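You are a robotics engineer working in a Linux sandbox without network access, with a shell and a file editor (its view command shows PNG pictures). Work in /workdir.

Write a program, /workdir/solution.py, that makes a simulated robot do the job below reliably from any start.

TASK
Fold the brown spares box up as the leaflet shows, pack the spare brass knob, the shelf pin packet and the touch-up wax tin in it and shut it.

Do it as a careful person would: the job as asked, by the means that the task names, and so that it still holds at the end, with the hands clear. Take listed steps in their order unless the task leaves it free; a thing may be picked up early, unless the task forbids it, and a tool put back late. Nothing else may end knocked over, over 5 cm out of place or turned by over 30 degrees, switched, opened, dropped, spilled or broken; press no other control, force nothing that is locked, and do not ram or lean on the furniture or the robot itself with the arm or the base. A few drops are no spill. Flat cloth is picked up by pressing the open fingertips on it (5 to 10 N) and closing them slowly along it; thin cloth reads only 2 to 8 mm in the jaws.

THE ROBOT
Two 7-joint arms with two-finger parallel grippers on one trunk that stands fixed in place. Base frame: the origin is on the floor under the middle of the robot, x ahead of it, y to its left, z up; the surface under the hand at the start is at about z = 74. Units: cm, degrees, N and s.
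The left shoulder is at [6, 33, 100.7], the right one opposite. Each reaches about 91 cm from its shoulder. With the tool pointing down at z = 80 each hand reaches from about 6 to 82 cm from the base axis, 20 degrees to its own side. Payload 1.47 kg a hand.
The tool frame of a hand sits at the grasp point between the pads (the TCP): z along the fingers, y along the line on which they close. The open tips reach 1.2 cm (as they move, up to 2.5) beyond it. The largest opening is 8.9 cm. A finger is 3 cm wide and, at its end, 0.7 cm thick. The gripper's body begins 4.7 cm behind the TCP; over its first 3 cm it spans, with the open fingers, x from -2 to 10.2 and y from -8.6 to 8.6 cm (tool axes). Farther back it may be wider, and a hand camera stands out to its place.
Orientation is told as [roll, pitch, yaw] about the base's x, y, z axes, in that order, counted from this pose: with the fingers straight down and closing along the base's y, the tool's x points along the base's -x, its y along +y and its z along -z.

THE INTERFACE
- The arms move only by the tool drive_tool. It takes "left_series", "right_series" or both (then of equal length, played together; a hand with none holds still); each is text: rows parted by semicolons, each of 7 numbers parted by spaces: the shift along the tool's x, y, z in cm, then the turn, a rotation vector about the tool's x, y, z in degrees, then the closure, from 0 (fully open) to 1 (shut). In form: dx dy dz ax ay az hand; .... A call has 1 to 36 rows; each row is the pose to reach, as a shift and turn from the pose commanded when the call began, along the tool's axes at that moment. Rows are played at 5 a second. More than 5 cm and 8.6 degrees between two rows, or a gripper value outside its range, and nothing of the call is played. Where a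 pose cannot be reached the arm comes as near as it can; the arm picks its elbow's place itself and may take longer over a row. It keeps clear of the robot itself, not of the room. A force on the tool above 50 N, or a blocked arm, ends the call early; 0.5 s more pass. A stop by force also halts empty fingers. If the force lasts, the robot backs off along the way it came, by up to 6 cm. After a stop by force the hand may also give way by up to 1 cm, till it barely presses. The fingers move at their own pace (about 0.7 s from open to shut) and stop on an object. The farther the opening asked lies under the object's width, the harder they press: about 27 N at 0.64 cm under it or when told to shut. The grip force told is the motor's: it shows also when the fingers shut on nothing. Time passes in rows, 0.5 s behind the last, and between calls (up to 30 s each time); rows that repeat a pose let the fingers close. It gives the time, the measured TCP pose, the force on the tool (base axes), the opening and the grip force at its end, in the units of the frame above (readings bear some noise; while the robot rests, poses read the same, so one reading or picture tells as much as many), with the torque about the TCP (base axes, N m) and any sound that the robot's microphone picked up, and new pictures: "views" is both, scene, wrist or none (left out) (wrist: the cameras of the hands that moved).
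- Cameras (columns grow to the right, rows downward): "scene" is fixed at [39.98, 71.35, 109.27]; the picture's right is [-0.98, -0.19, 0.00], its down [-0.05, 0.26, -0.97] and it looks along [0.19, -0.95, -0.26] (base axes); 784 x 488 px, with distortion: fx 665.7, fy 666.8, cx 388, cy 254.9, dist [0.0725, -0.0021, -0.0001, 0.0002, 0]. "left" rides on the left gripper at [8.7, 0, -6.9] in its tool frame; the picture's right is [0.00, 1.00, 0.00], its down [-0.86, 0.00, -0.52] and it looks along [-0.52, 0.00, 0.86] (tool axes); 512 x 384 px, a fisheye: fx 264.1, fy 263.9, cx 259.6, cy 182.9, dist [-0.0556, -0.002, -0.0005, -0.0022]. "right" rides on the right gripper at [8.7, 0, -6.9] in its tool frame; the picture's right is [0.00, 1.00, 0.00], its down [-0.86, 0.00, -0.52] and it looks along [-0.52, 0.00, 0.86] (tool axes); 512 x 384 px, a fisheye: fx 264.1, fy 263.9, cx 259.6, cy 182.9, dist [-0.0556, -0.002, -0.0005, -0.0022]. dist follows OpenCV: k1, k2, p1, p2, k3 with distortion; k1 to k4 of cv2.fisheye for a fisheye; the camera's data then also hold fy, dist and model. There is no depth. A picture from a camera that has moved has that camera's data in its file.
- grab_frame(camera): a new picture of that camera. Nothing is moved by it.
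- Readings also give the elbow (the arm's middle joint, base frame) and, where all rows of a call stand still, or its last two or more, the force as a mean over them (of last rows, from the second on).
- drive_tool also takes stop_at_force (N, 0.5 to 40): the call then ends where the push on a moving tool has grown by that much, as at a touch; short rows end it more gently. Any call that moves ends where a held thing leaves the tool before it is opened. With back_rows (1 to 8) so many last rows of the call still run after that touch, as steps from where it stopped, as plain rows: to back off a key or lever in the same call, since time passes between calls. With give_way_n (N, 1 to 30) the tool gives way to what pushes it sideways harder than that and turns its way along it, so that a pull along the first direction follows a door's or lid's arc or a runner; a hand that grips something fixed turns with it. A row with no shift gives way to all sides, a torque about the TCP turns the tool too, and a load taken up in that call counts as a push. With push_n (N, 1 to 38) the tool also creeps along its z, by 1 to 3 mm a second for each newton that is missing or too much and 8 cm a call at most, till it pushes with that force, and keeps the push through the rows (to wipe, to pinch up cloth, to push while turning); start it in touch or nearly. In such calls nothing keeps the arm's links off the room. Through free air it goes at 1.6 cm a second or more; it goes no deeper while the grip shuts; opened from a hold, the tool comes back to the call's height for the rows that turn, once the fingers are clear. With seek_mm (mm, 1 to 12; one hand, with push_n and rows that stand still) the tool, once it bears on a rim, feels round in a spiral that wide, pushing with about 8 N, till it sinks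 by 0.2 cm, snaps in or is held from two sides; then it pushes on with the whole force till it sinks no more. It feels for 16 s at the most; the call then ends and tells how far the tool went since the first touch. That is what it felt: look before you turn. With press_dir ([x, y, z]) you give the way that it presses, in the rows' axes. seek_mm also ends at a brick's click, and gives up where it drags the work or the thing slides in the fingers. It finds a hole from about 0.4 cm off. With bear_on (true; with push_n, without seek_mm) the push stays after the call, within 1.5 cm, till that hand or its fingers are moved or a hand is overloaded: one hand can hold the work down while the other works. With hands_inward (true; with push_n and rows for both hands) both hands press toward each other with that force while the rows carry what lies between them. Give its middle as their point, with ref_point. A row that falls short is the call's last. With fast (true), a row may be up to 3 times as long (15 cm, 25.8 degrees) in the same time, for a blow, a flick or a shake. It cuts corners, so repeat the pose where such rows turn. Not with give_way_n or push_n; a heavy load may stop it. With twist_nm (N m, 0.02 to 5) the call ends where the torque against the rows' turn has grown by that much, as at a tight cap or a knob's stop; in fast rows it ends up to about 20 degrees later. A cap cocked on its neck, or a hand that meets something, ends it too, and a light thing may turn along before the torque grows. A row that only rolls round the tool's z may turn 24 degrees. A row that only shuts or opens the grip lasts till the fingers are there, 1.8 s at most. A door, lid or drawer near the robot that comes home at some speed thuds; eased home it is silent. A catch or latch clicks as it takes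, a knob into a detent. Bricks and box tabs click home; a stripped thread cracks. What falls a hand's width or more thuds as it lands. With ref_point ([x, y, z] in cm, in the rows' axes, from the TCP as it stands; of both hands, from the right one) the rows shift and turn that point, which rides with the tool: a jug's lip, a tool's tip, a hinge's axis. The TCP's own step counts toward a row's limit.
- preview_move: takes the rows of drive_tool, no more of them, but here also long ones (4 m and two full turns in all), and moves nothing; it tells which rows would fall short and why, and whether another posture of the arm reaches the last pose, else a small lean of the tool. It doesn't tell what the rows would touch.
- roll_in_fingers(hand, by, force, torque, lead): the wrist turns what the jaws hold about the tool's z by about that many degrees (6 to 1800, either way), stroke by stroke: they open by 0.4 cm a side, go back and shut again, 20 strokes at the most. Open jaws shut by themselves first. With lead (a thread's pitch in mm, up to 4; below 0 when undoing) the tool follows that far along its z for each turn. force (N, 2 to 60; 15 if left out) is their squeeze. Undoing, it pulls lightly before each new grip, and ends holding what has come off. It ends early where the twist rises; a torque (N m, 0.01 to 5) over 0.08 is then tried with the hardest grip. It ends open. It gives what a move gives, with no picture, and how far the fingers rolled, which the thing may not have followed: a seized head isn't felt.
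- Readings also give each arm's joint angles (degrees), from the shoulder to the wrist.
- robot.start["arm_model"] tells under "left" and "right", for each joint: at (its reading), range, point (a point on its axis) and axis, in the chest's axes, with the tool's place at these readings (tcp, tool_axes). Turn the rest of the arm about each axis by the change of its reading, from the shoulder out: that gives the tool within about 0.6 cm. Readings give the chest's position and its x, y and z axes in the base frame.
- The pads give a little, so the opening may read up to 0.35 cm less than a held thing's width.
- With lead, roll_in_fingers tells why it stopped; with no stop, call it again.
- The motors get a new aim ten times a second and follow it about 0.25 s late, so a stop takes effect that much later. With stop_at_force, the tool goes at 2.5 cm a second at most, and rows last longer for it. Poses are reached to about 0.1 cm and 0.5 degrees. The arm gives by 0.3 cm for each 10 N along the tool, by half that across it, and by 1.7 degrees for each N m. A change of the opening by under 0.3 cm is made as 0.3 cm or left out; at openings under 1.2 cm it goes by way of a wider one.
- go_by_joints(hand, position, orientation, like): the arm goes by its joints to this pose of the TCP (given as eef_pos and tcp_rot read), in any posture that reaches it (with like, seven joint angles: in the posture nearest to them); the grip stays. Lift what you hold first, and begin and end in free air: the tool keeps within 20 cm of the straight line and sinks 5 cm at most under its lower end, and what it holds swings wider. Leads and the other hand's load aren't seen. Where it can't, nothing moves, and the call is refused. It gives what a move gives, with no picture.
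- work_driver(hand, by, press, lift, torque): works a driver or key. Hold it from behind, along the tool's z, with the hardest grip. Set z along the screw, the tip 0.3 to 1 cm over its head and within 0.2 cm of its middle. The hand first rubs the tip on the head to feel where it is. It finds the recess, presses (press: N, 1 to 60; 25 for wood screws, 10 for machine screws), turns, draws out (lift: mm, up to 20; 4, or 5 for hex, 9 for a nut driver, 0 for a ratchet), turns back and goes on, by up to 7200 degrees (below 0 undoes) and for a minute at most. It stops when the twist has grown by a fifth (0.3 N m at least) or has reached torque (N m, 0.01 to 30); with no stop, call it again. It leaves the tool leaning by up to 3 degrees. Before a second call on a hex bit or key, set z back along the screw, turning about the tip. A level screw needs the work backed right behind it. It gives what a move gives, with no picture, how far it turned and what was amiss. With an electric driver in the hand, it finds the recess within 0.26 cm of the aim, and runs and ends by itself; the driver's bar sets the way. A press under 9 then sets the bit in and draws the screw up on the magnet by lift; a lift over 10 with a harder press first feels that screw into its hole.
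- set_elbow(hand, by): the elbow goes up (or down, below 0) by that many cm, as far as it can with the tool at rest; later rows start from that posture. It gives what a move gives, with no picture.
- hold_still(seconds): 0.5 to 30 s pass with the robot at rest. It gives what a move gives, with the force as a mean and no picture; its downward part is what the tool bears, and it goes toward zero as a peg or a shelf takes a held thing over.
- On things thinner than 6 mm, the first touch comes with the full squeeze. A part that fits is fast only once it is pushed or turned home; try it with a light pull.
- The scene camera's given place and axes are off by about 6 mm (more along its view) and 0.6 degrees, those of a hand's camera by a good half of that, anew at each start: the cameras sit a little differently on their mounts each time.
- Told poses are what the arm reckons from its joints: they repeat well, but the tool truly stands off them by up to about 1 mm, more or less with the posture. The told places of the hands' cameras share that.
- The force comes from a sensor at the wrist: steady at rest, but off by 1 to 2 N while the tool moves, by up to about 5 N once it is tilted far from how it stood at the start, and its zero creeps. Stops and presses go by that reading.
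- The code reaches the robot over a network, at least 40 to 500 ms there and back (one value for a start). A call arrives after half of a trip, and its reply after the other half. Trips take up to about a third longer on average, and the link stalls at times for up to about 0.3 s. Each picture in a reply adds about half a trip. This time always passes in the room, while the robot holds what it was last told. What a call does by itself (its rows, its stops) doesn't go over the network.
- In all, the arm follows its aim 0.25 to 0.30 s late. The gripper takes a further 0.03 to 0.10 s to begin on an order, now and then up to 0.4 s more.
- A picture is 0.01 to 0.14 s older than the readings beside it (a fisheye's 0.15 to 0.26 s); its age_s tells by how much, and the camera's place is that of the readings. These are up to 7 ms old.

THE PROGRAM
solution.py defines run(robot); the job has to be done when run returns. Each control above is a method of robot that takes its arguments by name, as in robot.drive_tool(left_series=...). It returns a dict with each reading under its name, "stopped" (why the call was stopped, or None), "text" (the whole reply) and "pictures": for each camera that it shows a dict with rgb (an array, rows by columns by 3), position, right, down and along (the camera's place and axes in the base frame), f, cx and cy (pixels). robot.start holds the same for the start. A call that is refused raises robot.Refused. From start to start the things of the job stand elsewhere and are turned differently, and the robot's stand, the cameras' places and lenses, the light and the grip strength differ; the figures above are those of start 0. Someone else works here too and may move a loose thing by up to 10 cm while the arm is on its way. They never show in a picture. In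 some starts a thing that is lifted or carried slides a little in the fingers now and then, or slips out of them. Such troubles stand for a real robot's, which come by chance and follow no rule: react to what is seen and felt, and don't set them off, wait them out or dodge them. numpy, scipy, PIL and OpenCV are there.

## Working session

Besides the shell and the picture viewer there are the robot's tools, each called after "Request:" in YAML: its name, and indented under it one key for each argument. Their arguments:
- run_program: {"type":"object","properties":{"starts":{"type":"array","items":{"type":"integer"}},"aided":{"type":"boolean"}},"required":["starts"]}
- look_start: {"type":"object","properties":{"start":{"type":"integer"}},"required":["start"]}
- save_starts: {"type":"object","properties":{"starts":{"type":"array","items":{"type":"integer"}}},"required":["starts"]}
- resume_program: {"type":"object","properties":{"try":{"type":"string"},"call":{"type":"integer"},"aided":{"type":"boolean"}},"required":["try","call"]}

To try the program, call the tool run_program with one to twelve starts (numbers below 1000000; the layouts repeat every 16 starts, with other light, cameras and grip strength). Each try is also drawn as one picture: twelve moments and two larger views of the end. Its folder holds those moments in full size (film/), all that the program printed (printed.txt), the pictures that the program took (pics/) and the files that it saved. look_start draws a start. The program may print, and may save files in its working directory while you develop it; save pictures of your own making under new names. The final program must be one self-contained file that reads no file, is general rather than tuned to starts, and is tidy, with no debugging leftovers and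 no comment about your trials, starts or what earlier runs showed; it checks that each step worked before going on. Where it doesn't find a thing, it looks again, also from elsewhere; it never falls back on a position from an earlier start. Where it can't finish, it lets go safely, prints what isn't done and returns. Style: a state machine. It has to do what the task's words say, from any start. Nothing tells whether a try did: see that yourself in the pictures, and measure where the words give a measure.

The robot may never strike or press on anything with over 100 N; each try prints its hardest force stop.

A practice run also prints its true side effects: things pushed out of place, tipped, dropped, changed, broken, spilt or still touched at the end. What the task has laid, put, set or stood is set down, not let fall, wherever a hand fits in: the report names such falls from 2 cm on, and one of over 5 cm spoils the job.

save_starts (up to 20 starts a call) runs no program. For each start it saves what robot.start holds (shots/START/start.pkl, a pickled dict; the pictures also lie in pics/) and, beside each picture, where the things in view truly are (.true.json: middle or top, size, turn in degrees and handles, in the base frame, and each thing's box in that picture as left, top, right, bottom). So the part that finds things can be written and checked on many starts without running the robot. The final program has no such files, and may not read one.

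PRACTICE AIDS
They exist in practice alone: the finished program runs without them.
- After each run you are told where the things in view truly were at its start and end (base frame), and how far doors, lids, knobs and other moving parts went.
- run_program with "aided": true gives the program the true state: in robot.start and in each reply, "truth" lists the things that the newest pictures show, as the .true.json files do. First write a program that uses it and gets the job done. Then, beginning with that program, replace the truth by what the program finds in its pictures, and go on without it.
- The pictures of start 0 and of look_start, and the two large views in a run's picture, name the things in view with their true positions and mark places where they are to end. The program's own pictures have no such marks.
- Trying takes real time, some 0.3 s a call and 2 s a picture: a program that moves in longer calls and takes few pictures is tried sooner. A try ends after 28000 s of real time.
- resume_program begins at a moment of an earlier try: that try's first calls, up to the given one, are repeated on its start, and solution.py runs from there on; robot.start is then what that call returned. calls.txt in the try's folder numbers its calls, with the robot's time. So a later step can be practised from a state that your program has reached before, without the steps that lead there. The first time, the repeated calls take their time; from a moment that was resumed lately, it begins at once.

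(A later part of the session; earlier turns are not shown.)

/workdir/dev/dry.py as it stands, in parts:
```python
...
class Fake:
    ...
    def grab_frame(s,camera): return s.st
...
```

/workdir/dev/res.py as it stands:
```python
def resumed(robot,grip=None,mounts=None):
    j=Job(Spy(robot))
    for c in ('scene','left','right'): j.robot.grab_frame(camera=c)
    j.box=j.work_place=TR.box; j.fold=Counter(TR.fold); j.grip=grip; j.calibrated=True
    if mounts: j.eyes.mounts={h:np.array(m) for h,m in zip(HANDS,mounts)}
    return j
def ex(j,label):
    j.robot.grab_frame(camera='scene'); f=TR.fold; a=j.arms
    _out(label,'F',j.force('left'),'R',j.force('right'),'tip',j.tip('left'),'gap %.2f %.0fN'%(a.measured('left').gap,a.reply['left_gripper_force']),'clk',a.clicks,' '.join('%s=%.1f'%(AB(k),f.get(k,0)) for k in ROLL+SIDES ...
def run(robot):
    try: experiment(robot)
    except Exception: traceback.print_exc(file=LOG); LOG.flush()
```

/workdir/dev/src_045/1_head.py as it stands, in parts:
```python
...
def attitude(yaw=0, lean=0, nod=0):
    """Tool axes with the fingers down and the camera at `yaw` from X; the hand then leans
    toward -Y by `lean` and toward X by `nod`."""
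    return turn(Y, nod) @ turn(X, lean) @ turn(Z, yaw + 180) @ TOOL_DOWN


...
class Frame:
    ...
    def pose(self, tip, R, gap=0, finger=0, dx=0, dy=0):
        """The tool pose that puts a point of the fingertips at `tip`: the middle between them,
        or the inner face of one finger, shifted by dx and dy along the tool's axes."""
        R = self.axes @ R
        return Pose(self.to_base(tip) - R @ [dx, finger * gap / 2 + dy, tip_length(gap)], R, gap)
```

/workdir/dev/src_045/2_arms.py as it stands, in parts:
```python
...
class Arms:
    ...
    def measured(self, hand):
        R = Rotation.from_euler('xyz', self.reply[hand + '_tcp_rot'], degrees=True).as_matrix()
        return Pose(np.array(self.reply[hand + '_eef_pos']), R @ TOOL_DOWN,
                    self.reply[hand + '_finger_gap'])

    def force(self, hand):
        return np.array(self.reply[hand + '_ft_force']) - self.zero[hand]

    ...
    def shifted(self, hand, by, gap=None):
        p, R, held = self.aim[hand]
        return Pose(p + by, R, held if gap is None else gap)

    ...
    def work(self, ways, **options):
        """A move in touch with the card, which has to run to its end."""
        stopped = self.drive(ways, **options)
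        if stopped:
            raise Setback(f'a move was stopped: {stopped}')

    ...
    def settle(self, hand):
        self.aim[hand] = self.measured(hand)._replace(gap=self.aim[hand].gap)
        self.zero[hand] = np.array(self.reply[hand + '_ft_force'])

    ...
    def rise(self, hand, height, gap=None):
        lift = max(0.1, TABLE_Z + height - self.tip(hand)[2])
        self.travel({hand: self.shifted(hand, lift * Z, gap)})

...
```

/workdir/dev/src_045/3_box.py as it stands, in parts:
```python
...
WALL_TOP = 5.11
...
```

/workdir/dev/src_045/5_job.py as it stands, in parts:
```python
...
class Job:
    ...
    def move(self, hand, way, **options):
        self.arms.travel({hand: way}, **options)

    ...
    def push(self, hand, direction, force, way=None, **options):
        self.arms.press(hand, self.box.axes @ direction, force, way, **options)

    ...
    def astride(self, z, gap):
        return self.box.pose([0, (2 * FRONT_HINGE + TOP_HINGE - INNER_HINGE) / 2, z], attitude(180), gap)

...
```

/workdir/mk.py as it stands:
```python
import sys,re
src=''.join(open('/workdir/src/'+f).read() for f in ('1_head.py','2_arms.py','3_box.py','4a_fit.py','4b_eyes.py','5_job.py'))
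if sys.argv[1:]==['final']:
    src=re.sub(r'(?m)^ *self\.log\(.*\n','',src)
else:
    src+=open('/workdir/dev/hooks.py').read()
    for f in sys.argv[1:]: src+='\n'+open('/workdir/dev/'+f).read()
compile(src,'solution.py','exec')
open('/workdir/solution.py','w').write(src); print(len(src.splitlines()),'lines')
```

```bash
cd /workdir; cat > dev/x.py <<'EOF'
def experiment(robot):
    j=resumed(robot,('right',6.9)); a=j.arms
    j.work('right',a.shifted('right',0*Z)); j.work('left',a.shifted('left',0*Z))
    a.aim['left']=a.aim['left']._replace(p=a.aim['left'].p-a.force('left')/22)
    a.aim['right']=a.aim['right']._replace(p=a.aim['right'].p-a.force('right')/22)
    ex(j,'start')
    j.work('left',[j.astride(1.9,1.4)]+[j.astride(1.9,0.55)]*4,turn_step=3); ex(j,'pinch')
    j.work('left',[j.astride(1.9,3)]*2); a.rise('left',WALL_TOP+1.5); ex(j,'let go')
    j.move('left', [j.box.pose([0, -6.75, WALL_TOP + z], attitude(180)) for z in (1.5, 1.5, 1.5, 0.5)])
    j.push('left',-Z,16,rows=8); ex(j,'press 16')
    j.push('left',-Z,5,rows=8,bear_on=True); ex(j,'hold 5')
    R=attitude(90,-18)
    at=lambda z,gap:j.box.pose([0,6.9,z],R,gap)
    j.work('right',at(6,7.9),step=0.6); a.settle('right'); j.work('right',[at(6,2)]*3); j.work('right',at(2.8,2),step=0.8); ex(j,'between')
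    for g in (3.0,3.4,3.8,4.2,4.6):
        j.work('right',[at(2.8,g)]*3); ex(j,'open %s -> %.2f %.0fN'%(g,a.measured('right').gap,a.reply['right_gripper_force']))
    j.robot.grab_frame(camera='right')
    j.work('right',[at(2.8,2)]*3); ex(j,'shut')
    for f in (8,16,26):
        j.push('left',-Z,f,rows=8); ex(j,'press %d'%f)
EOF
python mk.py res.py x.py
```

```text
1709 lines
```

Request:
resume_program:
  try: "045_start32"
  call: 182
  aided: true

```text
start 32: the program ran to its end; ended at 386 s after 39 calls; force stops 0; side effects: spares box roll is still touched; spares box inner is still touched; picture: runs/047_start32/film.png
truly, at the start (base frame, cm): brown spares box middle [60.2, -16.4, 74.1], turned 159.0 degrees; spare brass knob middle [55.8, 15.2, 75.8], turned -113.0 degrees; brown spares box inside top [60.2, -16.6, 74.3], turned 159.0 degrees; shelf pin packet middle [63.0, 12.1, 75.3], turned -107.0 degrees; touch-up wax tin middle [70.2, 9.1, 75.3], turned -113.0 degrees; brown spares box back wall middle [56.8, -25.4, 74.1], turned to -0.0 degrees (shut 90.0, open 0.0); brown spares box left back ear middle [66.7, -29.0, 74.1], turned to 0.0 degrees (shut 90.0, open 0.0); brown spares box right back ear middle [47.0, -21.6, 74.1], turned to 0.0 degrees (shut 90.0, open 0.0); brown spares box left side middle [70.1, -20.1, 74.1], turned to -0.0 degrees (shut 90.0, open 0.0); brown spares box lid middle [53.7, -33.9, 74.1], turned to -0.0 degrees (shut 90.0, open 0.0); brown spares box right side middle [50.3, -12.7, 74.1], turned to -0.0 degrees (shut 90.0, open 0.0); brown spares box left lid wing middle [62.5, -37.5, 74.1], turned to 0.0 degrees (shut 90.0, open 0.0); brown spares box front wall middle [63.6,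 -7.5, 74.1], turned to -0.0 degrees (shut 90.0, open 0.0); brown spares box right lid wing middle [44.7, -30.8, 74.1], turned to 0.0 degrees (shut 90.0, open 0.0); brown spares box wall top middle [64.6, -4.9, 74.1], turned to -0.0 degrees (shut 90.0, open 0.0); brown spares box left front ear middle [73.5, -11.0, 74.1], turned to -0.0 degrees (shut 90.0, open 0.0)
truly, at the end (base frame, cm): brown spares box middle [50.9, -12.9, 74.1], turned -178.0 degrees; spare brass knob middle [55.8, 15.2, 75.8], turned -113.0 degrees; brown spares box inside top [50.9, -13.1, 74.3], turned -178.0 degrees; shelf pin packet middle [63.0, 12.1, 75.3], turned -107.0 degrees; touch-up wax tin middle [70.2, 9.1, 75.3], turned -113.0 degrees; brown spares box wall top middle [50.7, -6.2, 79.1], turned to 69.4 degrees (shut 90.0, open 0.0); brown spares box inner wall middle [50.7, -6.6, 76.8], turned to 106.5 degrees (shut 90.0, open 0.0); brown spares box front wall middle [50.6, -5.8, 76.6], turned to 90.6 degrees (shut 90.0, open 0.0); brown spares box back wall middle [51.1, -22.5, 74.1], turned to -0.0 degrees (shut 90.0, open 0.0); brown spares box right back ear middle [45.5, -20.0, 76.6], turned to 88.5 degrees (shut 90.0, open 0.0); brown spares box left back ear middle [56.6, -19.7, 76.6], turned to 88.6 degrees (shut 90.0, open 0.0); brown spares box left front ear middle [56.0, -6.0, 76.6], turned to 90.8 degrees (shut 90.0, open 0.0); brown spares box left side middle [59.1, -12.7, 76.6], turned to 88.3 degrees (shut 90.0, open 0.0); brown spares box right side middle [42.6, -13.2, 76.6], turned to 88.3 degrees (shut 90.0, open 0.0); brown spares box lid middle [51.4, -31.6, 74.2], turned to -0.0 degrees (shut 90.0, open 0.0); brown spares box right lid wing middle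 [41.9, -32.1, 74.2], turned to 0.0 degrees (shut 90.0, open 0.0)
truly, parts that move: brown spares box back wall turns from 90 (shut) to 0 (open) degrees: -0 at the start, -0 to -0 on the way, -0 at the end; brown spares box left back ear turns from 90 (shut) to 0 (open) degrees: 0 at the start, 0 to 95.7 on the way, 88.6 at the end; brown spares box right back ear turns from 90 (shut) to 0 (open) degrees: 0 at the start, 0 to 94.5 on the way, 88.5 at the end; brown spares box left side turns from 90 (shut) to 0 (open) degrees: -0 at the start, -0 to 91.8 on the way, 88.3 at the end; brown spares box lid turns from 90 (shut) to 0 (open) degrees: -0 at the start, -0.1 to -0 on the way, -0 at the end; brown spares box right side turns from 90 (shut) to 0 (open) degrees: -0 at the start, -0 to 91.8 on the way, 88.3 at the end; brown spares box left lid wing turns from 90 (shut) to 0 (open) degrees: 0 at the start, 0 to 0 on the way, 0 at the end; brown spares box front wall turns from 90 (shut) to 0 (open) degrees: -0 at the start, -0 to 90.6 on the way, 90.6 at the end
```

```bash
cd /workdir; cat $(ls -d runs/0*|tail -1)/log.txt | cut -c1-220
```

```text
start F (1.47 -0.95 1.30) R (-0.01 -0.30 5.00) tip (0.09 -6.90 1.93) gap 1.83 3N clk 0 FW=89.0 WT=74.1 IW=96.9 NS=91.8 FS=91.8 NFE=0.0 FFE=0.0
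pinch F (0.89 -0.33 2.90) R (0.40 -0.01 4.50) tip (0.02 -7.19 1.78) gap 0.96 7N clk 0 FW=90.0 WT=70.1 IW=109.9 NS=91.8 FS=91.8 NFE=0.0 FFE=0.0
let go F (0.00 0.00 0.00) R (0.09 -0.20 4.60) tip (0.12 -7.23 6.56) gap 2.99 0N clk 0 FW=89.8 WT=69.7 IW=108.5 NS=91.8 FS=91.8 NFE=0.0 FFE=0.0
press 16 F (3.58 -3.53 15.90) R (0.20 -0.01 4.20) tip (-0.20 -6.58 5.17) gap 0.00 19N clk 0 FW=89.8 WT=70.5 IW=107.4 NS=91.8 FS=91.8 NFE=0.0 FFE=0.0
hold 5 F (0.49 -0.42 5.60) R (0.50 -0.12 4.40) tip (-0.20 -6.62 5.30) gap 0.00 19N clk 0 FW=89.7 WT=70.1 IW=107.7 NS=91.8 FS=91.8 NFE=0.0 FFE=0.0
between F (0.69 -0.42 5.40) R (0.39 -0.21 0.10) tip (-0.21 -6.61 5.30) gap 0.00 18N clk 0 FW=89.7 WT=70.1 IW=107.2 NS=91.7 FS=91.7 NFE=0.0 FFE=0.0
open 3.0 -> 2.99 0N F (0.10 0.10 5.20) R (1.09 -0.34 2.80) tip (-0.22 -6.61 5.30) gap 0.00 18N clk 0 FW=89.7 WT=70.2 IW=106.9 NS=91.7 FS=91.7 NFE=0.0 FFE=0.0
open 3.4 -> 3.36 0N F (-0.20 0.01 4.90) R (1.30 -0.05 4.50) tip (-0.23 -6.61 5.30) gap 0.00 18N clk 0 FW=89.7 WT=70.2 IW=106.7 NS=91.8 FS=91.8 NFE=0.0 FFE=0.0
open 3.8 -> 3.77 0N F (0.00 0.00 5.10) R (0.32 0.49 4.90) tip (-0.23 -6.61 5.30) gap 0.00 19N clk 0 FW=89.6 WT=70.2 IW=106.5 NS=91.8 FS=90.8 NFE=0.0 FFE=0.0
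open 4.2 -> 4.23 0N F (0.00 0.10 5.10) R (0.21 0.29 4.80) tip (-0.23 -6.61 5.30) gap 0.00 18N clk 0 FW=89.6 WT=70.2 IW=106.3 NS=91.3 FS=88.8 NFE=0.0 FFE=0.0
open 4.6 -> 4.67 0N F (0.19 -0.21 5.20) R (0.64 0.98 4.10) tip (-0.23 -6.61 5.30) gap 0.00 19N clk 0 FW=89.6 WT=70.3 IW=106.2 NS=90.4 FS=89.1 NFE=0.0 FFE=0.0
shut F (0.00 0.10 5.30) R (0.19 -0.31 0.50) tip (-0.23 -6.61 5.29) gap 0.00 19N clk 0 FW=89.6 WT=70.3 IW=106.0 NS=90.2 FS=89.2 NFE=0.0 FFE=0.0
press 8 F (0.87 -0.83 8.80) R (0.39 -0.21 0.40) tip (-0.22 -6.60 5.27) gap 0.00 19N clk 0 FW=89.6 WT=70.4 IW=105.6 NS=90.1 FS=89.0 NFE=0.0 FFE=0.0
press 16 F (3.69 -3.03 16.20) R (0.49 -0.22 0.50) tip (-0.23 -6.57 5.18) gap 0.00 19N clk 0 FW=89.8 WT=70.5 IW=105.4 NS=88.3 FS=88.3 NFE=0.0 FFE=0.0
press 26 F (7.01 -5.55 25.70) R (0.10 -0.10 0.80) tip (-0.29 -6.45 5.13) gap 0.00 18N clk 0 FW=90.6 WT=69.4 IW=106.5 NS=88.3 FS=88.3 NFE=0.0 FFE=0.0
```

```bash
cd /workdir && cat > dev/x.py <<'EOF'
def experiment(robot):
    j=resumed(robot,('right',6.9)); a=j.arms
    a.aim['left']=a.aim['left']._replace(p=a.aim['left'].p-a.force('left')/22)
    a.aim['right']=a.aim['right']._replace(p=a.aim['right'].p-a.force('right')/22)
    j.work('left',[j.astride(1.9,1.4)]+[j.astride(1.9,0.55)]*4,turn_step=3); ex(j,'pinch')
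    R=attitude(90,-18)
    at=lambda z,gap:j.box.pose([0,6.9,z],R,gap)
    j.work('right',at(6,7.9),step=0.6); a.settle('right'); j.work('right',[at(6,2)]*3); j.work('right',at(2.8,2),step=0.8); ex(j,'between')
    for g in (3.8,4.2,4.6,5.0):
        j.work('right',[at(2.8,g)]*3); ex(j,'open %s -> %.2f %.0fN'%(g,a.measured('right').gap,a.reply['right_gripper_force']))
    j.work('right',[at(2.8,2)]*3); ex(j,'shut')
    j.work('left',j.astride(1.1,0.55),step=0.2); ex(j,'stroke')
    j.work('left',[j.astride(1.3,3)]*2); a.rise('left',WALL_TOP+1.5); ex(j,'let go')
    j.move('left', [j.box.pose([0, -6.75, WALL_TOP + z], attitude(180)) for z in (1.5, 1.5, 1.5, 0.5)])
    for f in (8,16,26):
        j.push('left',-Z,f,rows=8); ex(j,'press %d'%f)
EOF
python mk.py res.py x.py
```

```text
1705 lines
```

Request:
resume_program:
  try: "045_start32"
  call: 182
  aided: true

```text
start 32: the program ran to its end; ended at 378 s after 32 calls; force stops 0; side effects: spares box roll is still touched; spares box right back ear is still touched; picture: runs/048_start32/film.png
truly, at the start (base frame, cm): brown spares box middle [60.2, -16.4, 74.1], turned 159.0 degrees; spare brass knob middle [55.8, 15.2, 75.8], turned -113.0 degrees; brown spares box inside top [60.2, -16.6, 74.3], turned 159.0 degrees; shelf pin packet middle [63.0, 12.1, 75.3], turned -107.0 degrees; touch-up wax tin middle [70.2, 9.1, 75.3], turned -113.0 degrees; brown spares box back wall middle [56.8, -25.4, 74.1], turned to -0.0 degrees (shut 90.0, open 0.0); brown spares box left back ear middle [66.7, -29.0, 74.1], turned to 0.0 degrees (shut 90.0, open 0.0); brown spares box right back ear middle [47.0, -21.6, 74.1], turned to 0.0 degrees (shut 90.0, open 0.0); brown spares box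 left side middle [70.1, -20.1, 74.1], turned to -0.0 degrees (shut 90.0, open 0.0); brown spares box lid middle [53.7, -33.9, 74.1], turned to -0.0 degrees (shut 90.0, open 0.0); brown spares box right side middle [50.3, -12.7, 74.1], turned to -0.0 degrees (shut 90.0, open 0.0); brown spares box left lid wing middle [62.5, -37.5, 74.1], turned to 0.0 degrees (shut 90.0, open 0.0); brown spares box front wall middle [63.6, -7.5, 74.1], turned to -0.0 degrees (shut 90.0, open 0.0); brown spares box right lid wing middle [44.7, -30.8, 74.1], turned to 0.0 degrees (shut 90.0, open 0.0); brown spares box wall top middle [64.6, -4.9, 74.1], turned to -0.0 degrees (shut 90.0, open 0.0); brown spares box left front ear middle [73.5, -11.0, 74.1], turned to -0.0 degrees (shut 90.0, open 0.0)
truly, at the end (base frame, cm): brown spares box middle [51.0, -13.4, 74.1], turned -178.0 degrees; spare brass knob middle [55.8, 15.2, 75.8], turned -113.0 degrees; brown spares box inside top [51.0, -13.5, 74.3], turned -178.0 degrees; shelf pin packet middle [63.0, 12.1, 75.3], turned -107.0 degrees; touch-up wax tin middle [70.2, 9.1, 75.3], turned -113.0 degrees; brown spares box wall top middle [50.8, -6.6, 78.9], turned to 89.3 degrees (shut 90.0, open 0.0); brown spares box inner wall middle [50.9, -6.9, 76.6], turned to 89.9 degrees (shut 90.0, open 0.0); brown spares box front wall middle [50.8, -6.2, 76.6], turned to 90.6 degrees (shut 90.0, open 0.0); brown spares box back wall middle [51.3, -22.9, 74.1], turned to 0.0 degrees (shut 90.0, open 0.0); brown spares box right back ear middle [45.7, -20.4, 76.6], turned to 88.8 degrees (shut 90.0, open 0.0); brown spares box left back ear middle [56.7, -20.1, 76.6], turned to 88.5 degrees (shut 90.0, open 0.0); brown spares box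 left front ear middle [56.1, -6.4, 76.6], turned to 90.7 degrees (shut 90.0, open 0.0); brown spares box right side middle [42.8, -13.6, 76.6], turned to 89.2 degrees (shut 90.0, open 0.0); brown spares box left side middle [59.2, -13.1, 76.6], turned to 89.2 degrees (shut 90.0, open 0.0); brown spares box lid middle [51.5, -32.0, 74.2], turned to -0.0 degrees (shut 90.0, open 0.0); brown spares box right lid wing middle [42.0, -32.5, 74.2], turned to 0.0 degrees (shut 90.0, open 0.0)
truly, parts that move: brown spares box back wall turns from 90 (shut) to 0 (open) degrees: -0 at the start, -0.2 to 1 on the way, 0 at the end; brown spares box left back ear turns from 90 (shut) to 0 (open) degrees: 0 at the start, 0 to 95.2 on the way, 88.5 at the end; brown spares box right back ear turns from 90 (shut) to 0 (open) degrees: 0 at the start, 0 to 94 on the way, 88.8 at the end; brown spares box left side turns from 90 (shut) to 0 (open) degrees: -0 at the start, -0 to 91.8 on the way, 89.2 at the end; brown spares box lid turns from 90 (shut) to 0 (open) degrees: -0 at the start, -0 to 0.1 on the way, -0 at the end; brown spares box right side turns from 90 (shut) to 0 (open) degrees: -0 at the start, -0 to 91.8 on the way, 89.2 at the end; brown spares box left lid wing turns from 90 (shut) to 0 (open) degrees: 0 at the start, 0 to 0 on the way, 0 at the end; brown spares box front wall turns from 90 (shut) to 0 (open) degrees: -0 at the start, -0 to 90.6 on the way, 90.6 at the end
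```

```bash
cd /workdir; cat $(ls -d runs/0*|tail -1)/log.txt | sed 's/NFE.*//' | cut -c1-220
```

```text
   >> 4 drive_tool ['stopped in row 3 (left hand): the held thing left the tool; the commanded pose is now the measured one']
pinch F (0.72 -2.23 -0.10) R (0.42 0.49 4.10) tip (0.02 -6.88 1.82) gap 0.96 9N clk 0 FW=90.0 WT=69.9 IW=110.1 NS=91.8 FS=91.8 
between F (0.19 -0.21 -0.20) R (0.00 0.10 2.40) tip (0.01 -6.88 1.81) gap 0.93 10N clk 0 FW=90.0 WT=70.3 IW=109.8 NS=91.8 FS=91.8 
open 3.8 -> 3.77 0N F (1.50 -0.15 -0.20) R (-0.59 0.42 5.40) tip (0.04 -6.84 1.82) gap 0.96 10N clk 0 FW=90.0 WT=70.3 IW=109.8 NS=91.8 FS=91.8 
open 4.2 -> 4.29 0N F (-0.23 -0.89 -0.20) R (0.04 1.00 5.80) tip (-0.02 -6.88 1.83) gap 0.96 9N clk 0 FW=90.0 WT=70.3 IW=109.8 NS=91.8 FS=91.6 
open 4.6 -> 4.67 0N F (0.30 0.09 -0.10) R (0.03 0.90 5.70) tip (0.01 -6.83 1.82) gap 0.96 9N clk 0 FW=90.0 WT=70.3 IW=109.7 NS=91.8 FS=91.5 
open 5.0 -> 5.16 0N F (-0.11 -0.30 -0.10) R (-0.21 -0.19 7.40) tip (-0.01 -6.87 1.83) gap 0.96 10N clk 0 FW=90.0 WT=70.5 IW=109.6 NS=90.9 FS=90.4 
shut F (0.50 -0.02 0.00) R (-0.89 0.23 -0.20) tip (0.01 -6.82 1.86) gap 0.96 10N clk 0 FW=89.9 WT=71.3 IW=108.8 NS=91.5 FS=90.7 
stroke F (3.10 -2.91 8.20) R (-0.70 0.13 0.20) tip (-0.06 -6.78 1.57) gap 0.96 10N clk 0 FW=89.8 WT=73.7 IW=106.5 NS=90.7 FS=90.7 
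let go F (0.00 0.00 0.00) R (0.01 0.20 0.00) tip (-0.00 -6.86 6.58) gap 2.96 0N clk 0 FW=89.7 WT=74.5 IW=104.3 NS=90.4 FS=90.6 
   >> 27 drive_tool ['heard: click, click']
press 8 F (2.56 -1.09 7.90) R (0.10 0.10 -0.20) tip (-0.04 -6.54 5.20) gap 0.00 17N clk 2 FW=89.9 WT=80.7 IW=98.4 NS=89.2 FS=88.8 
press 16 F (4.53 -2.16 15.20) R (0.11 0.30 -0.20) tip (-0.08 -6.47 5.15) gap 0.00 17N clk 2 FW=90.6 WT=82.2 IW=96.9 NS=89.2 FS=88.9 
press 26 F (7.51 -5.37 25.90) R (-0.49 0.22 -0.10) tip (-0.16 -6.37 5.09) gap 0.00 17N clk 2 FW=90.6 WT=89.3 IW=89.9 NS=89.2 FS=89.2 
```

```bash
cd /workdir && ls && wc -l src/*.py
```

```text
dev
mk.py
pics
runs
shots
solution.py
src
start0
v
  107 src/1_head.py
  137 src/2_arms.py
  107 src/3_box.py
  260 src/4a_fit.py
  105 src/4b_eyes.py
  878 src/5_job.py
 1594 total
```

```bash
cd /workdir && cat src/1_head.py src/2_arms.py src/3_box.py
```

```text
"""Folds the spares box as its leaflet shows, packs the three spares in it and shuts it.

Units are cm, degrees and N. Most poses are given in the box frame: its origin lies on the
table under the middle of the box's floor, X points to the near side wall, Y to the lid, Z up.
"""
from collections import Counter, namedtuple
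from contextlib import suppress
from itertools import product

import cv2
import numpy as np
from scipy.ndimage import maximum_filter
from scipy.spatial.transform import Rotation

HANDS = ('left', 'right')
X, Y, Z = np.eye(3)
TOOL_DOWN = np.diag([-1.0, 1.0, -1.0])
OPEN = 8.88
FINGER_HALF = 1.5       # half a finger's width
SHUT_HALF = 0.53        # half the thickness of the two shut fingertips
SHOULDER = {'left': np.array([6, 33, 100.7]), 'right': np.array([6, -33, 100.7])}
TABLE_Z = 74.0

Pose = namedtuple('Pose', 'p R gap')
Fit = namedtuple('Fit', 'box fold agreement score')
Grasp = namedtuple('Grasp', 'R heading nod width room')


class Setback(Exception):
    """A step did not work."""


# ---------------------------------------------------------------- geometry

def cos(a):
    return np.cos(np.radians(a))


def sin(a):
    return np.sin(np.radians(a))


def unit(v):
    return np.asarray(v, float) / np.linalg.norm(v)


def turn(axis, angle):
    """Rotation matrix about a unit axis."""
    k = np.cross(np.eye(3), axis)
    return np.eye(3) + sin(angle) * k + (1 - cos(angle)) * k @ k


def angle_between(a, b):
    return np.degrees(np.arccos(np.clip((np.trace(a.T @ b) - 1) / 2, -1, 1)))


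def wrap(angle, period=360):
    return (angle + period / 2) % period - period / 2


def attitude(yaw=0, lean=0, nod=0):
    """Tool axes with the fingers down and the camera at `yaw` from X; the hand then leans
    toward -Y by `lean` and toward X by `nod`."""
    return turn(Y, nod) @ turn(X, lean) @ turn(Z, yaw + 180) @ TOOL_DOWN


def tool_axes(x, z):
    return np.column_stack([x, np.cross(z, x), z])


def finger_toward(R, direction):
    """Which finger (+1 or -1 along the tool's y) lies toward a direction."""
    return 1 if R[:, 1] @ direction > 0 else -1


def tip_length(gap):
    """How far the fingertips reach beyond the TCP; they swing forward as they shut."""
    return np.sqrt(5.5 ** 2 - (3.5465 - (OPEN - gap) / 2) ** 2) - 3.0039


def wrist_reach(hand, tcp, R):
    """How far the arm's wrist joint is from its shoulder with the tool in this pose."""
    flange = tcp - 24.6 * R[:, 2] - SHOULDER[hand]
    along = flange @ R[:, 2]
    return np.hypot(along, np.linalg.norm(flange - along * R[:, 2]) - 7.6)


class Frame:
    """A frame that lies on the table."""

    def __init__(self, x, y, yaw):
        self.x, self.y, self.yaw = x, y, yaw
        self.origin = np.array([x, y, TABLE_Z])
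        self.axes = turn(Z, yaw)

    def to_base(self, points):
        return self.origin + np.asarray(points, float) @ self.axes.T

    def from_base(self, points):
        return (np.asarray(points, float) - self.origin) @ self.axes

    def pose(self, tip, R, gap=0, finger=0, dx=0, dy=0):
        """The tool pose that puts a point of the fingertips at `tip`: the middle between them,
        or the inner face of one finger, shifted by dx and dy along the tool's axes."""
        R = self.axes @ R
        return Pose(self.to_base(tip) - R @ [dx, finger * gap / 2 + dy, tip_length(gap)], R, gap)


# ---------------------------------------------------------------- the arms

class Arms:
    """Turns lists of poses into drive_tool rows, and keeps track of what was commanded."""

    LOWEST_YAW = {'left': -45, 'right': -315}       # each wrist turns one round from here
    GIVE = np.array([0.018, 0.018, 0.035])          # cm per N along the tool's axes

    def __init__(self, robot):
        self.robot = robot
        self.reply = robot.start
        self.aim = {hand: self.measured(hand) for hand in HANDS}
        self.zero = {hand: np.zeros(3) for hand in HANDS}
        self.clicks = 0

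    def measured(self, hand):
        R = Rotation.from_euler('xyz', self.reply[hand + '_tcp_rot'], degrees=True).as_matrix()
        return Pose(np.array(self.reply[hand + '_eef_pos']), R @ TOOL_DOWN,
                    self.reply[hand + '_finger_gap'])

    def force(self, hand):
        return np.array(self.reply[hand + '_ft_force']) - self.zero[hand]

    def tip(self, hand, finger=0, dx=0):
        p, R, gap = self.measured(hand)
        return p + R @ [dx, finger * gap / 2, tip_length(gap)]

    def shifted(self, hand, by, gap=None):
        p, R, held = self.aim[hand]
        return Pose(p + by, R, held if gap is None else gap)

    def swing_and_yaw(self, hand, R):
        """Splits an attitude into the tool's tilt and its yaw within the wrist's range."""
        axis = np.cross(-Z, R[:, 2])
        size = np.linalg.norm(axis)
        swing = axis / max(size, 1e-9) * np.arctan2(size, -R[2, 2])
        flat = Rotation.from_rotvec(-swing).as_matrix() @ R @ TOOL_DOWN
        yaw, low = np.degrees(np.arctan2(flat[1, 0], flat[0, 0])), self.LOWEST_YAW[hand]
        return np.array([*np.degrees(swing[:2]), (yaw - low) % 360 + low])

    def rows(self, hand, way, step, turn_step):
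        """Fills in the poses between those of a way."""
        def attitude_of(a):
            swing = Rotation.from_rotvec([a[0], a[1], 0], degrees=True).as_matrix()
            return swing @ turn(Z, a[2]) @ TOOL_DOWN

        rows, last = [], self.aim[hand]
        for pose in [way] if isinstance(way, Pose) else way:
            a, b = self.swing_and_yaw(hand, last.R), self.swing_and_yaw(hand, pose.R)
            spin = np.linalg.norm((b - a)[:2]) + abs((b - a)[2])
            n = int(max(1, np.ceil(np.linalg.norm(pose.p - last.p) / step), np.ceil(spin / turn_step)))
            rows += [Pose(last.p + t * (pose.p - last.p), attitude_of(a + t * (b - a)),
                          last.gap + t * (pose.gap - last.gap)) for t in np.arange(1, n + 1) / n]
            last = pose
        return rows

    def series(self, hand, rows):
        p0, R0, _ = self.aim[hand]
        closure = lambda gap: np.interp(gap, [0, 0.8, 2.21, 4.4, 6.69, OPEN], [1, 0.9, 0.75, 0.5, 0.25, 0])
        numbers = ([*R0.T @ (p - p0), *Rotation.from_matrix(R0.T @ R).as_rotvec(degrees=True), closure(gap)]
                   for p, R, gap in rows)
        return ';'.join(' '.join(f'{v:.4f}' for v in row) for row in numbers)

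    def take(self, reply):
        self.reply = reply
        self.clicks += reply['text'].count('click')

    def drive(self, ways, step=3.5, turn_step=8.0, carrying=False, **options):
        """Plays a way (a pose or a list of poses) for each hand named; tells why it was stopped.
        Card that slides off a finger stops a call like a lost load, and then the way goes on."""
        ways = {hand: self.rows(hand, way, step, turn_step) for hand, way in ways.items()}
        count = max(map(len, ways.values()))
        ways = {hand: rows + rows[-1:] * (count - len(rows)) for hand, rows in ways.items()}
        first = 0
        while first < count:
            end = min(count, first + 36)
            while any(angle_between(self.aim[hand].R, pose.R) > 165
                      for hand in ways for pose in ways[hand][first:end]):
                end -= 1
            series = {hand + '_series': self.series(hand, ways[hand][first:end]) for hand in ways}
            self.take(self.robot.drive_tool(**series, views='none', **options))
            stopped = self.reply['stopped']
            for hand in ways:
                last = ways[hand][end - 1]
                self.aim[hand] = self.measured(hand)._replace(gap=last.gap) if stopped else last
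            if stopped and 'left the tool' in stopped and not carrying:
                first += max(1, int(stopped.split('row ')[1].split()[0].strip(':,')) - 1)
            elif stopped:
                return stopped
            else:
                first = end
        return None

    def work(self, ways, **options):
        """A move in touch with the card, which has to run to its end."""
        stopped = self.drive(ways, **options)
        if stopped:
            raise Setback(f'a move was stopped: {stopped}')

    def travel(self, ways, **options):
        """A move that ends in free air, where the aim and the force's zero are taken anew."""
        self.work(ways, **options)
        for hand in ways:
            self.settle(hand)

    def settle(self, hand):
        self.aim[hand] = self.measured(hand)._replace(gap=self.aim[hand].gap)
        self.zero[hand] = np.array(self.reply[hand + '_ft_force'])

    def press(self, hand, direction, force, way=None, rows=5, **options):
        """Keeps up a push along a direction, on the spot or along a way."""
        aim = self.aim[hand]
        self.work({hand: way or [aim] * rows}, push_n=force,
                  press_dir=list(aim.R.T @ unit(direction)), **options)
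        p, R, _ = self.measured(hand)
        self.aim[hand] = self.aim[hand]._replace(p=p - R @ (self.GIVE * (R.T @ self.force(hand))))

    def bear_down(self, hand, force):
        """Leaves a hand pressing straight down, without the side force that its give brings."""
        self.press(hand, -Z, 0.4 * force, bear_on=True)
        for gain in (0.068, 0.045):
            relief = self.shifted(hand, gain * self.force(hand) * [1, 1, 0])
            self.press(hand, -Z, force, [relief] * 5, bear_on=True)

    def rise(self, hand, height, gap=None):
        lift = max(0.1, TABLE_Z + height - self.tip(hand)[2])
        self.travel({hand: self.shifted(hand, lift * Z, gap)})

    def repose(self, hand, pose, like):
        rpy = Rotation.from_matrix(pose.R @ TOOL_DOWN).as_euler('xyz', degrees=True)
        self.take(self.robot.go_by_joints(hand=hand, position=pose.p.tolist(), orientation=rpy.tolist(), like=like))
        self.settle(hand)

    def wait(self, seconds):
        self.take(self.robot.hold_still(seconds=seconds))


# ---------------------------------------------------------------- the box and the spares

CARD = 0.3
SIDE_HINGE, SIDE_EDGE, EAR_HINGE, EAR_END = 8.15, 12.97, 6.82, -12.8
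FRONT_HINGE, TOP_HINGE, INNER_HINGE, FRONT_EDGE = -7.17, -11.98, -12.65, -17.35
BACK_HINGE, LID_HINGE, FLAP_HINGE, FLAP_EDGE, WING_HINGE = 7.16, 11.96, 25.25, 29.15, 7.67
LID_LENGTH = FLAP_HINGE - LID_HINGE
WALL_TOP = 5.11
NEAR, FAR, FRONT, BACK = 1, -1, -1, 1


def side_name(sx):
    return ('near' if sx == NEAR else 'far') + ' side'


def ear_name(sx, sy):
    return ('near' if sx == NEAR else 'far') + (' back' if sy == BACK else ' front') + ' ear'


def wing_name(sx):
    return ('near' if sx == NEAR else 'far') + ' wing'


Panel = namedtuple('Panel', 'parent outward outline cut')


def make_panels():
    """The blank's panels, parents first. An outline is convex and begins with the panel's own
    crease; `cut` numbers those of its edges that are cut."""
    panels = {}

    def add(name, parent, outward, outline, cut):
        panels[name] = Panel(parent, outward, np.array(outline, float), cut)

    def strip(half, first, last, end=None):
        return [(-half, first), (half, first), (end or half, last), (-(end or half), last)]

    add('floor', None, Y, strip(SIDE_HINGE, FRONT_HINGE, BACK_HINGE), ())
    add('front wall', 'floor', -Y, strip(8.2, FRONT_HINGE, TOP_HINGE), (1, 3))
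    add('wall top', 'front wall', -Y, strip(8.0, TOP_HINGE, INNER_HINGE), (1, 3))
    add('inner wall', 'wall top', -Y, strip(7.85, INNER_HINGE, FRONT_EDGE, 7.65), (1, 2, 3))
    add('back wall', 'floor', Y, strip(8.2, BACK_HINGE, LID_HINGE), (1, 3))
    add('lid', 'back wall', Y, strip(WING_HINGE, LID_HINGE, FLAP_HINGE), ())
    add('lid flap', 'lid', Y, strip(7.25, FLAP_HINGE, FLAP_EDGE, 6.1), (1, 2, 3))
    for sx in (NEAR, FAR):
        add(side_name(sx), 'floor', sx * X, [(sx * x, y) for y, x in strip(EAR_HINGE, SIDE_HINGE, SIDE_EDGE)], (2,))
        for sy, end in ((FRONT, -EAR_END), (BACK, 12.4)):
            corners = [(8.45, EAR_HINGE), (12.8, EAR_HINGE), (12.8, end - 2), (11.8, end), (8.45, end)]
            add(ear_name(sx, sy), side_name(sx), sy * Y, [(sx * x, sy * y) for x, y in corners], (1, 2, 3, 4))
        corners = [(0.7, 0), (12.65, 0), (11.2, 3.95), (4.7, 3.95), (2.6, 2.8), (1.3, 1.3)]
        add(wing_name(sx), 'lid', sx * X, [(sx * (WING_HINGE + d), LID_HINGE + s) for s, d in corners], (1, 2, 3, 4, 5))
    return panels


PANELS = make_panels()


def place_panels(box, fold):
    """For each panel the turn and shift that take the flat blank's points to the base frame."""
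    placed = {'floor': (box.axes, box.origin + CARD / 2 * Z)}
    for name, panel in PANELS.items():
        if panel.parent:
            R, shift = placed[panel.parent]
            hinge, bend = np.array([*panel.outline[0], 0]), turn(np.cross(panel.outward, Z), fold[name])
            placed[name] = (R @ bend, shift + R @ (hinge - bend @ hinge))
    return placed


def front_point(wall, beta, along, top=None):
    """Y and Z of a point on the inner wall's outer face, `along` from its crease. The front wall
    stands at `wall`; the wall top and the inner wall are bent from it by `beta` together."""
    top = min(90, 0.65 * beta) if top is None else top
    y, z = FRONT_HINGE, CARD / 2
    for length, angle in ((FRONT_HINGE - TOP_HINGE, wall), (TOP_HINGE - INNER_HINGE, wall + top),
                          (along, wall + beta)):
        y, z = y - length * cos(angle), z + length * sin(angle)
    return y - CARD / 2 * sin(wall + beta), z - CARD / 2 * cos(wall + beta)


def lid_axes(back, lid):
    """The middle of the lid's hinge, the direction along the lid, and its inner face's normal."""
    wall, slope = LID_HINGE - BACK_HINGE, back + lid
    return (np.array([0, BACK_HINGE + wall * cos(back), CARD / 2 + wall * sin(back)]),
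            np.array([0, cos(slope), sin(slope)]), np.array([0, -sin(slope), cos(slope)]))


Spare = namedtuple('Spare', 'length width height colour spot hand_yaw')
SPARES = {      # spot and hand_yaw: where in the box it goes, and how the hand is turned there
    'spare brass knob': Spare(3.0, 3.0, 2.8, 'gold', (0.2, -2.7), 90),
    'shelf pin packet': Spare(5.0, 3.4, 1.8, 'green', (3.6, 1.4), 180),
    'touch-up wax tin': Spare(4.5, 4.5, 1.9, 'blue', (-3.6, 1.0), 180),
}
DISH, DISH_FLOOR = (25.0, 11.0), 0.4


def footprint(frame, length, width, hollow=False):
    """Points that fill a rectangle, or a circle if its sides are equal, or that line its rim."""
    x, y = (a.ravel() for a in np.meshgrid(*(np.linspace(-side / 2, side / 2, int(4 * side)) for side in (length, width))))
    depth = length / 2 - np.hypot(x, y) if length == width else np.minimum(length / 2 - abs(x), width / 2 - abs(y))
    return frame.to_base(np.column_stack([x, y, 0 * x])[(depth >= 0) & (depth < (0.5 if hollow else np.inf))])


def clearance(points, frame, xs, ys):
    """How far the nearest point stays out of a rectangle in a frame; below 0 if one lies in it."""
    x, y, _ = frame.from_base(points).T
    return np.min(np.max([xs[0] - x, x - xs[1], ys[0] - y, y - ys[1]], axis=0), initial=99)
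```

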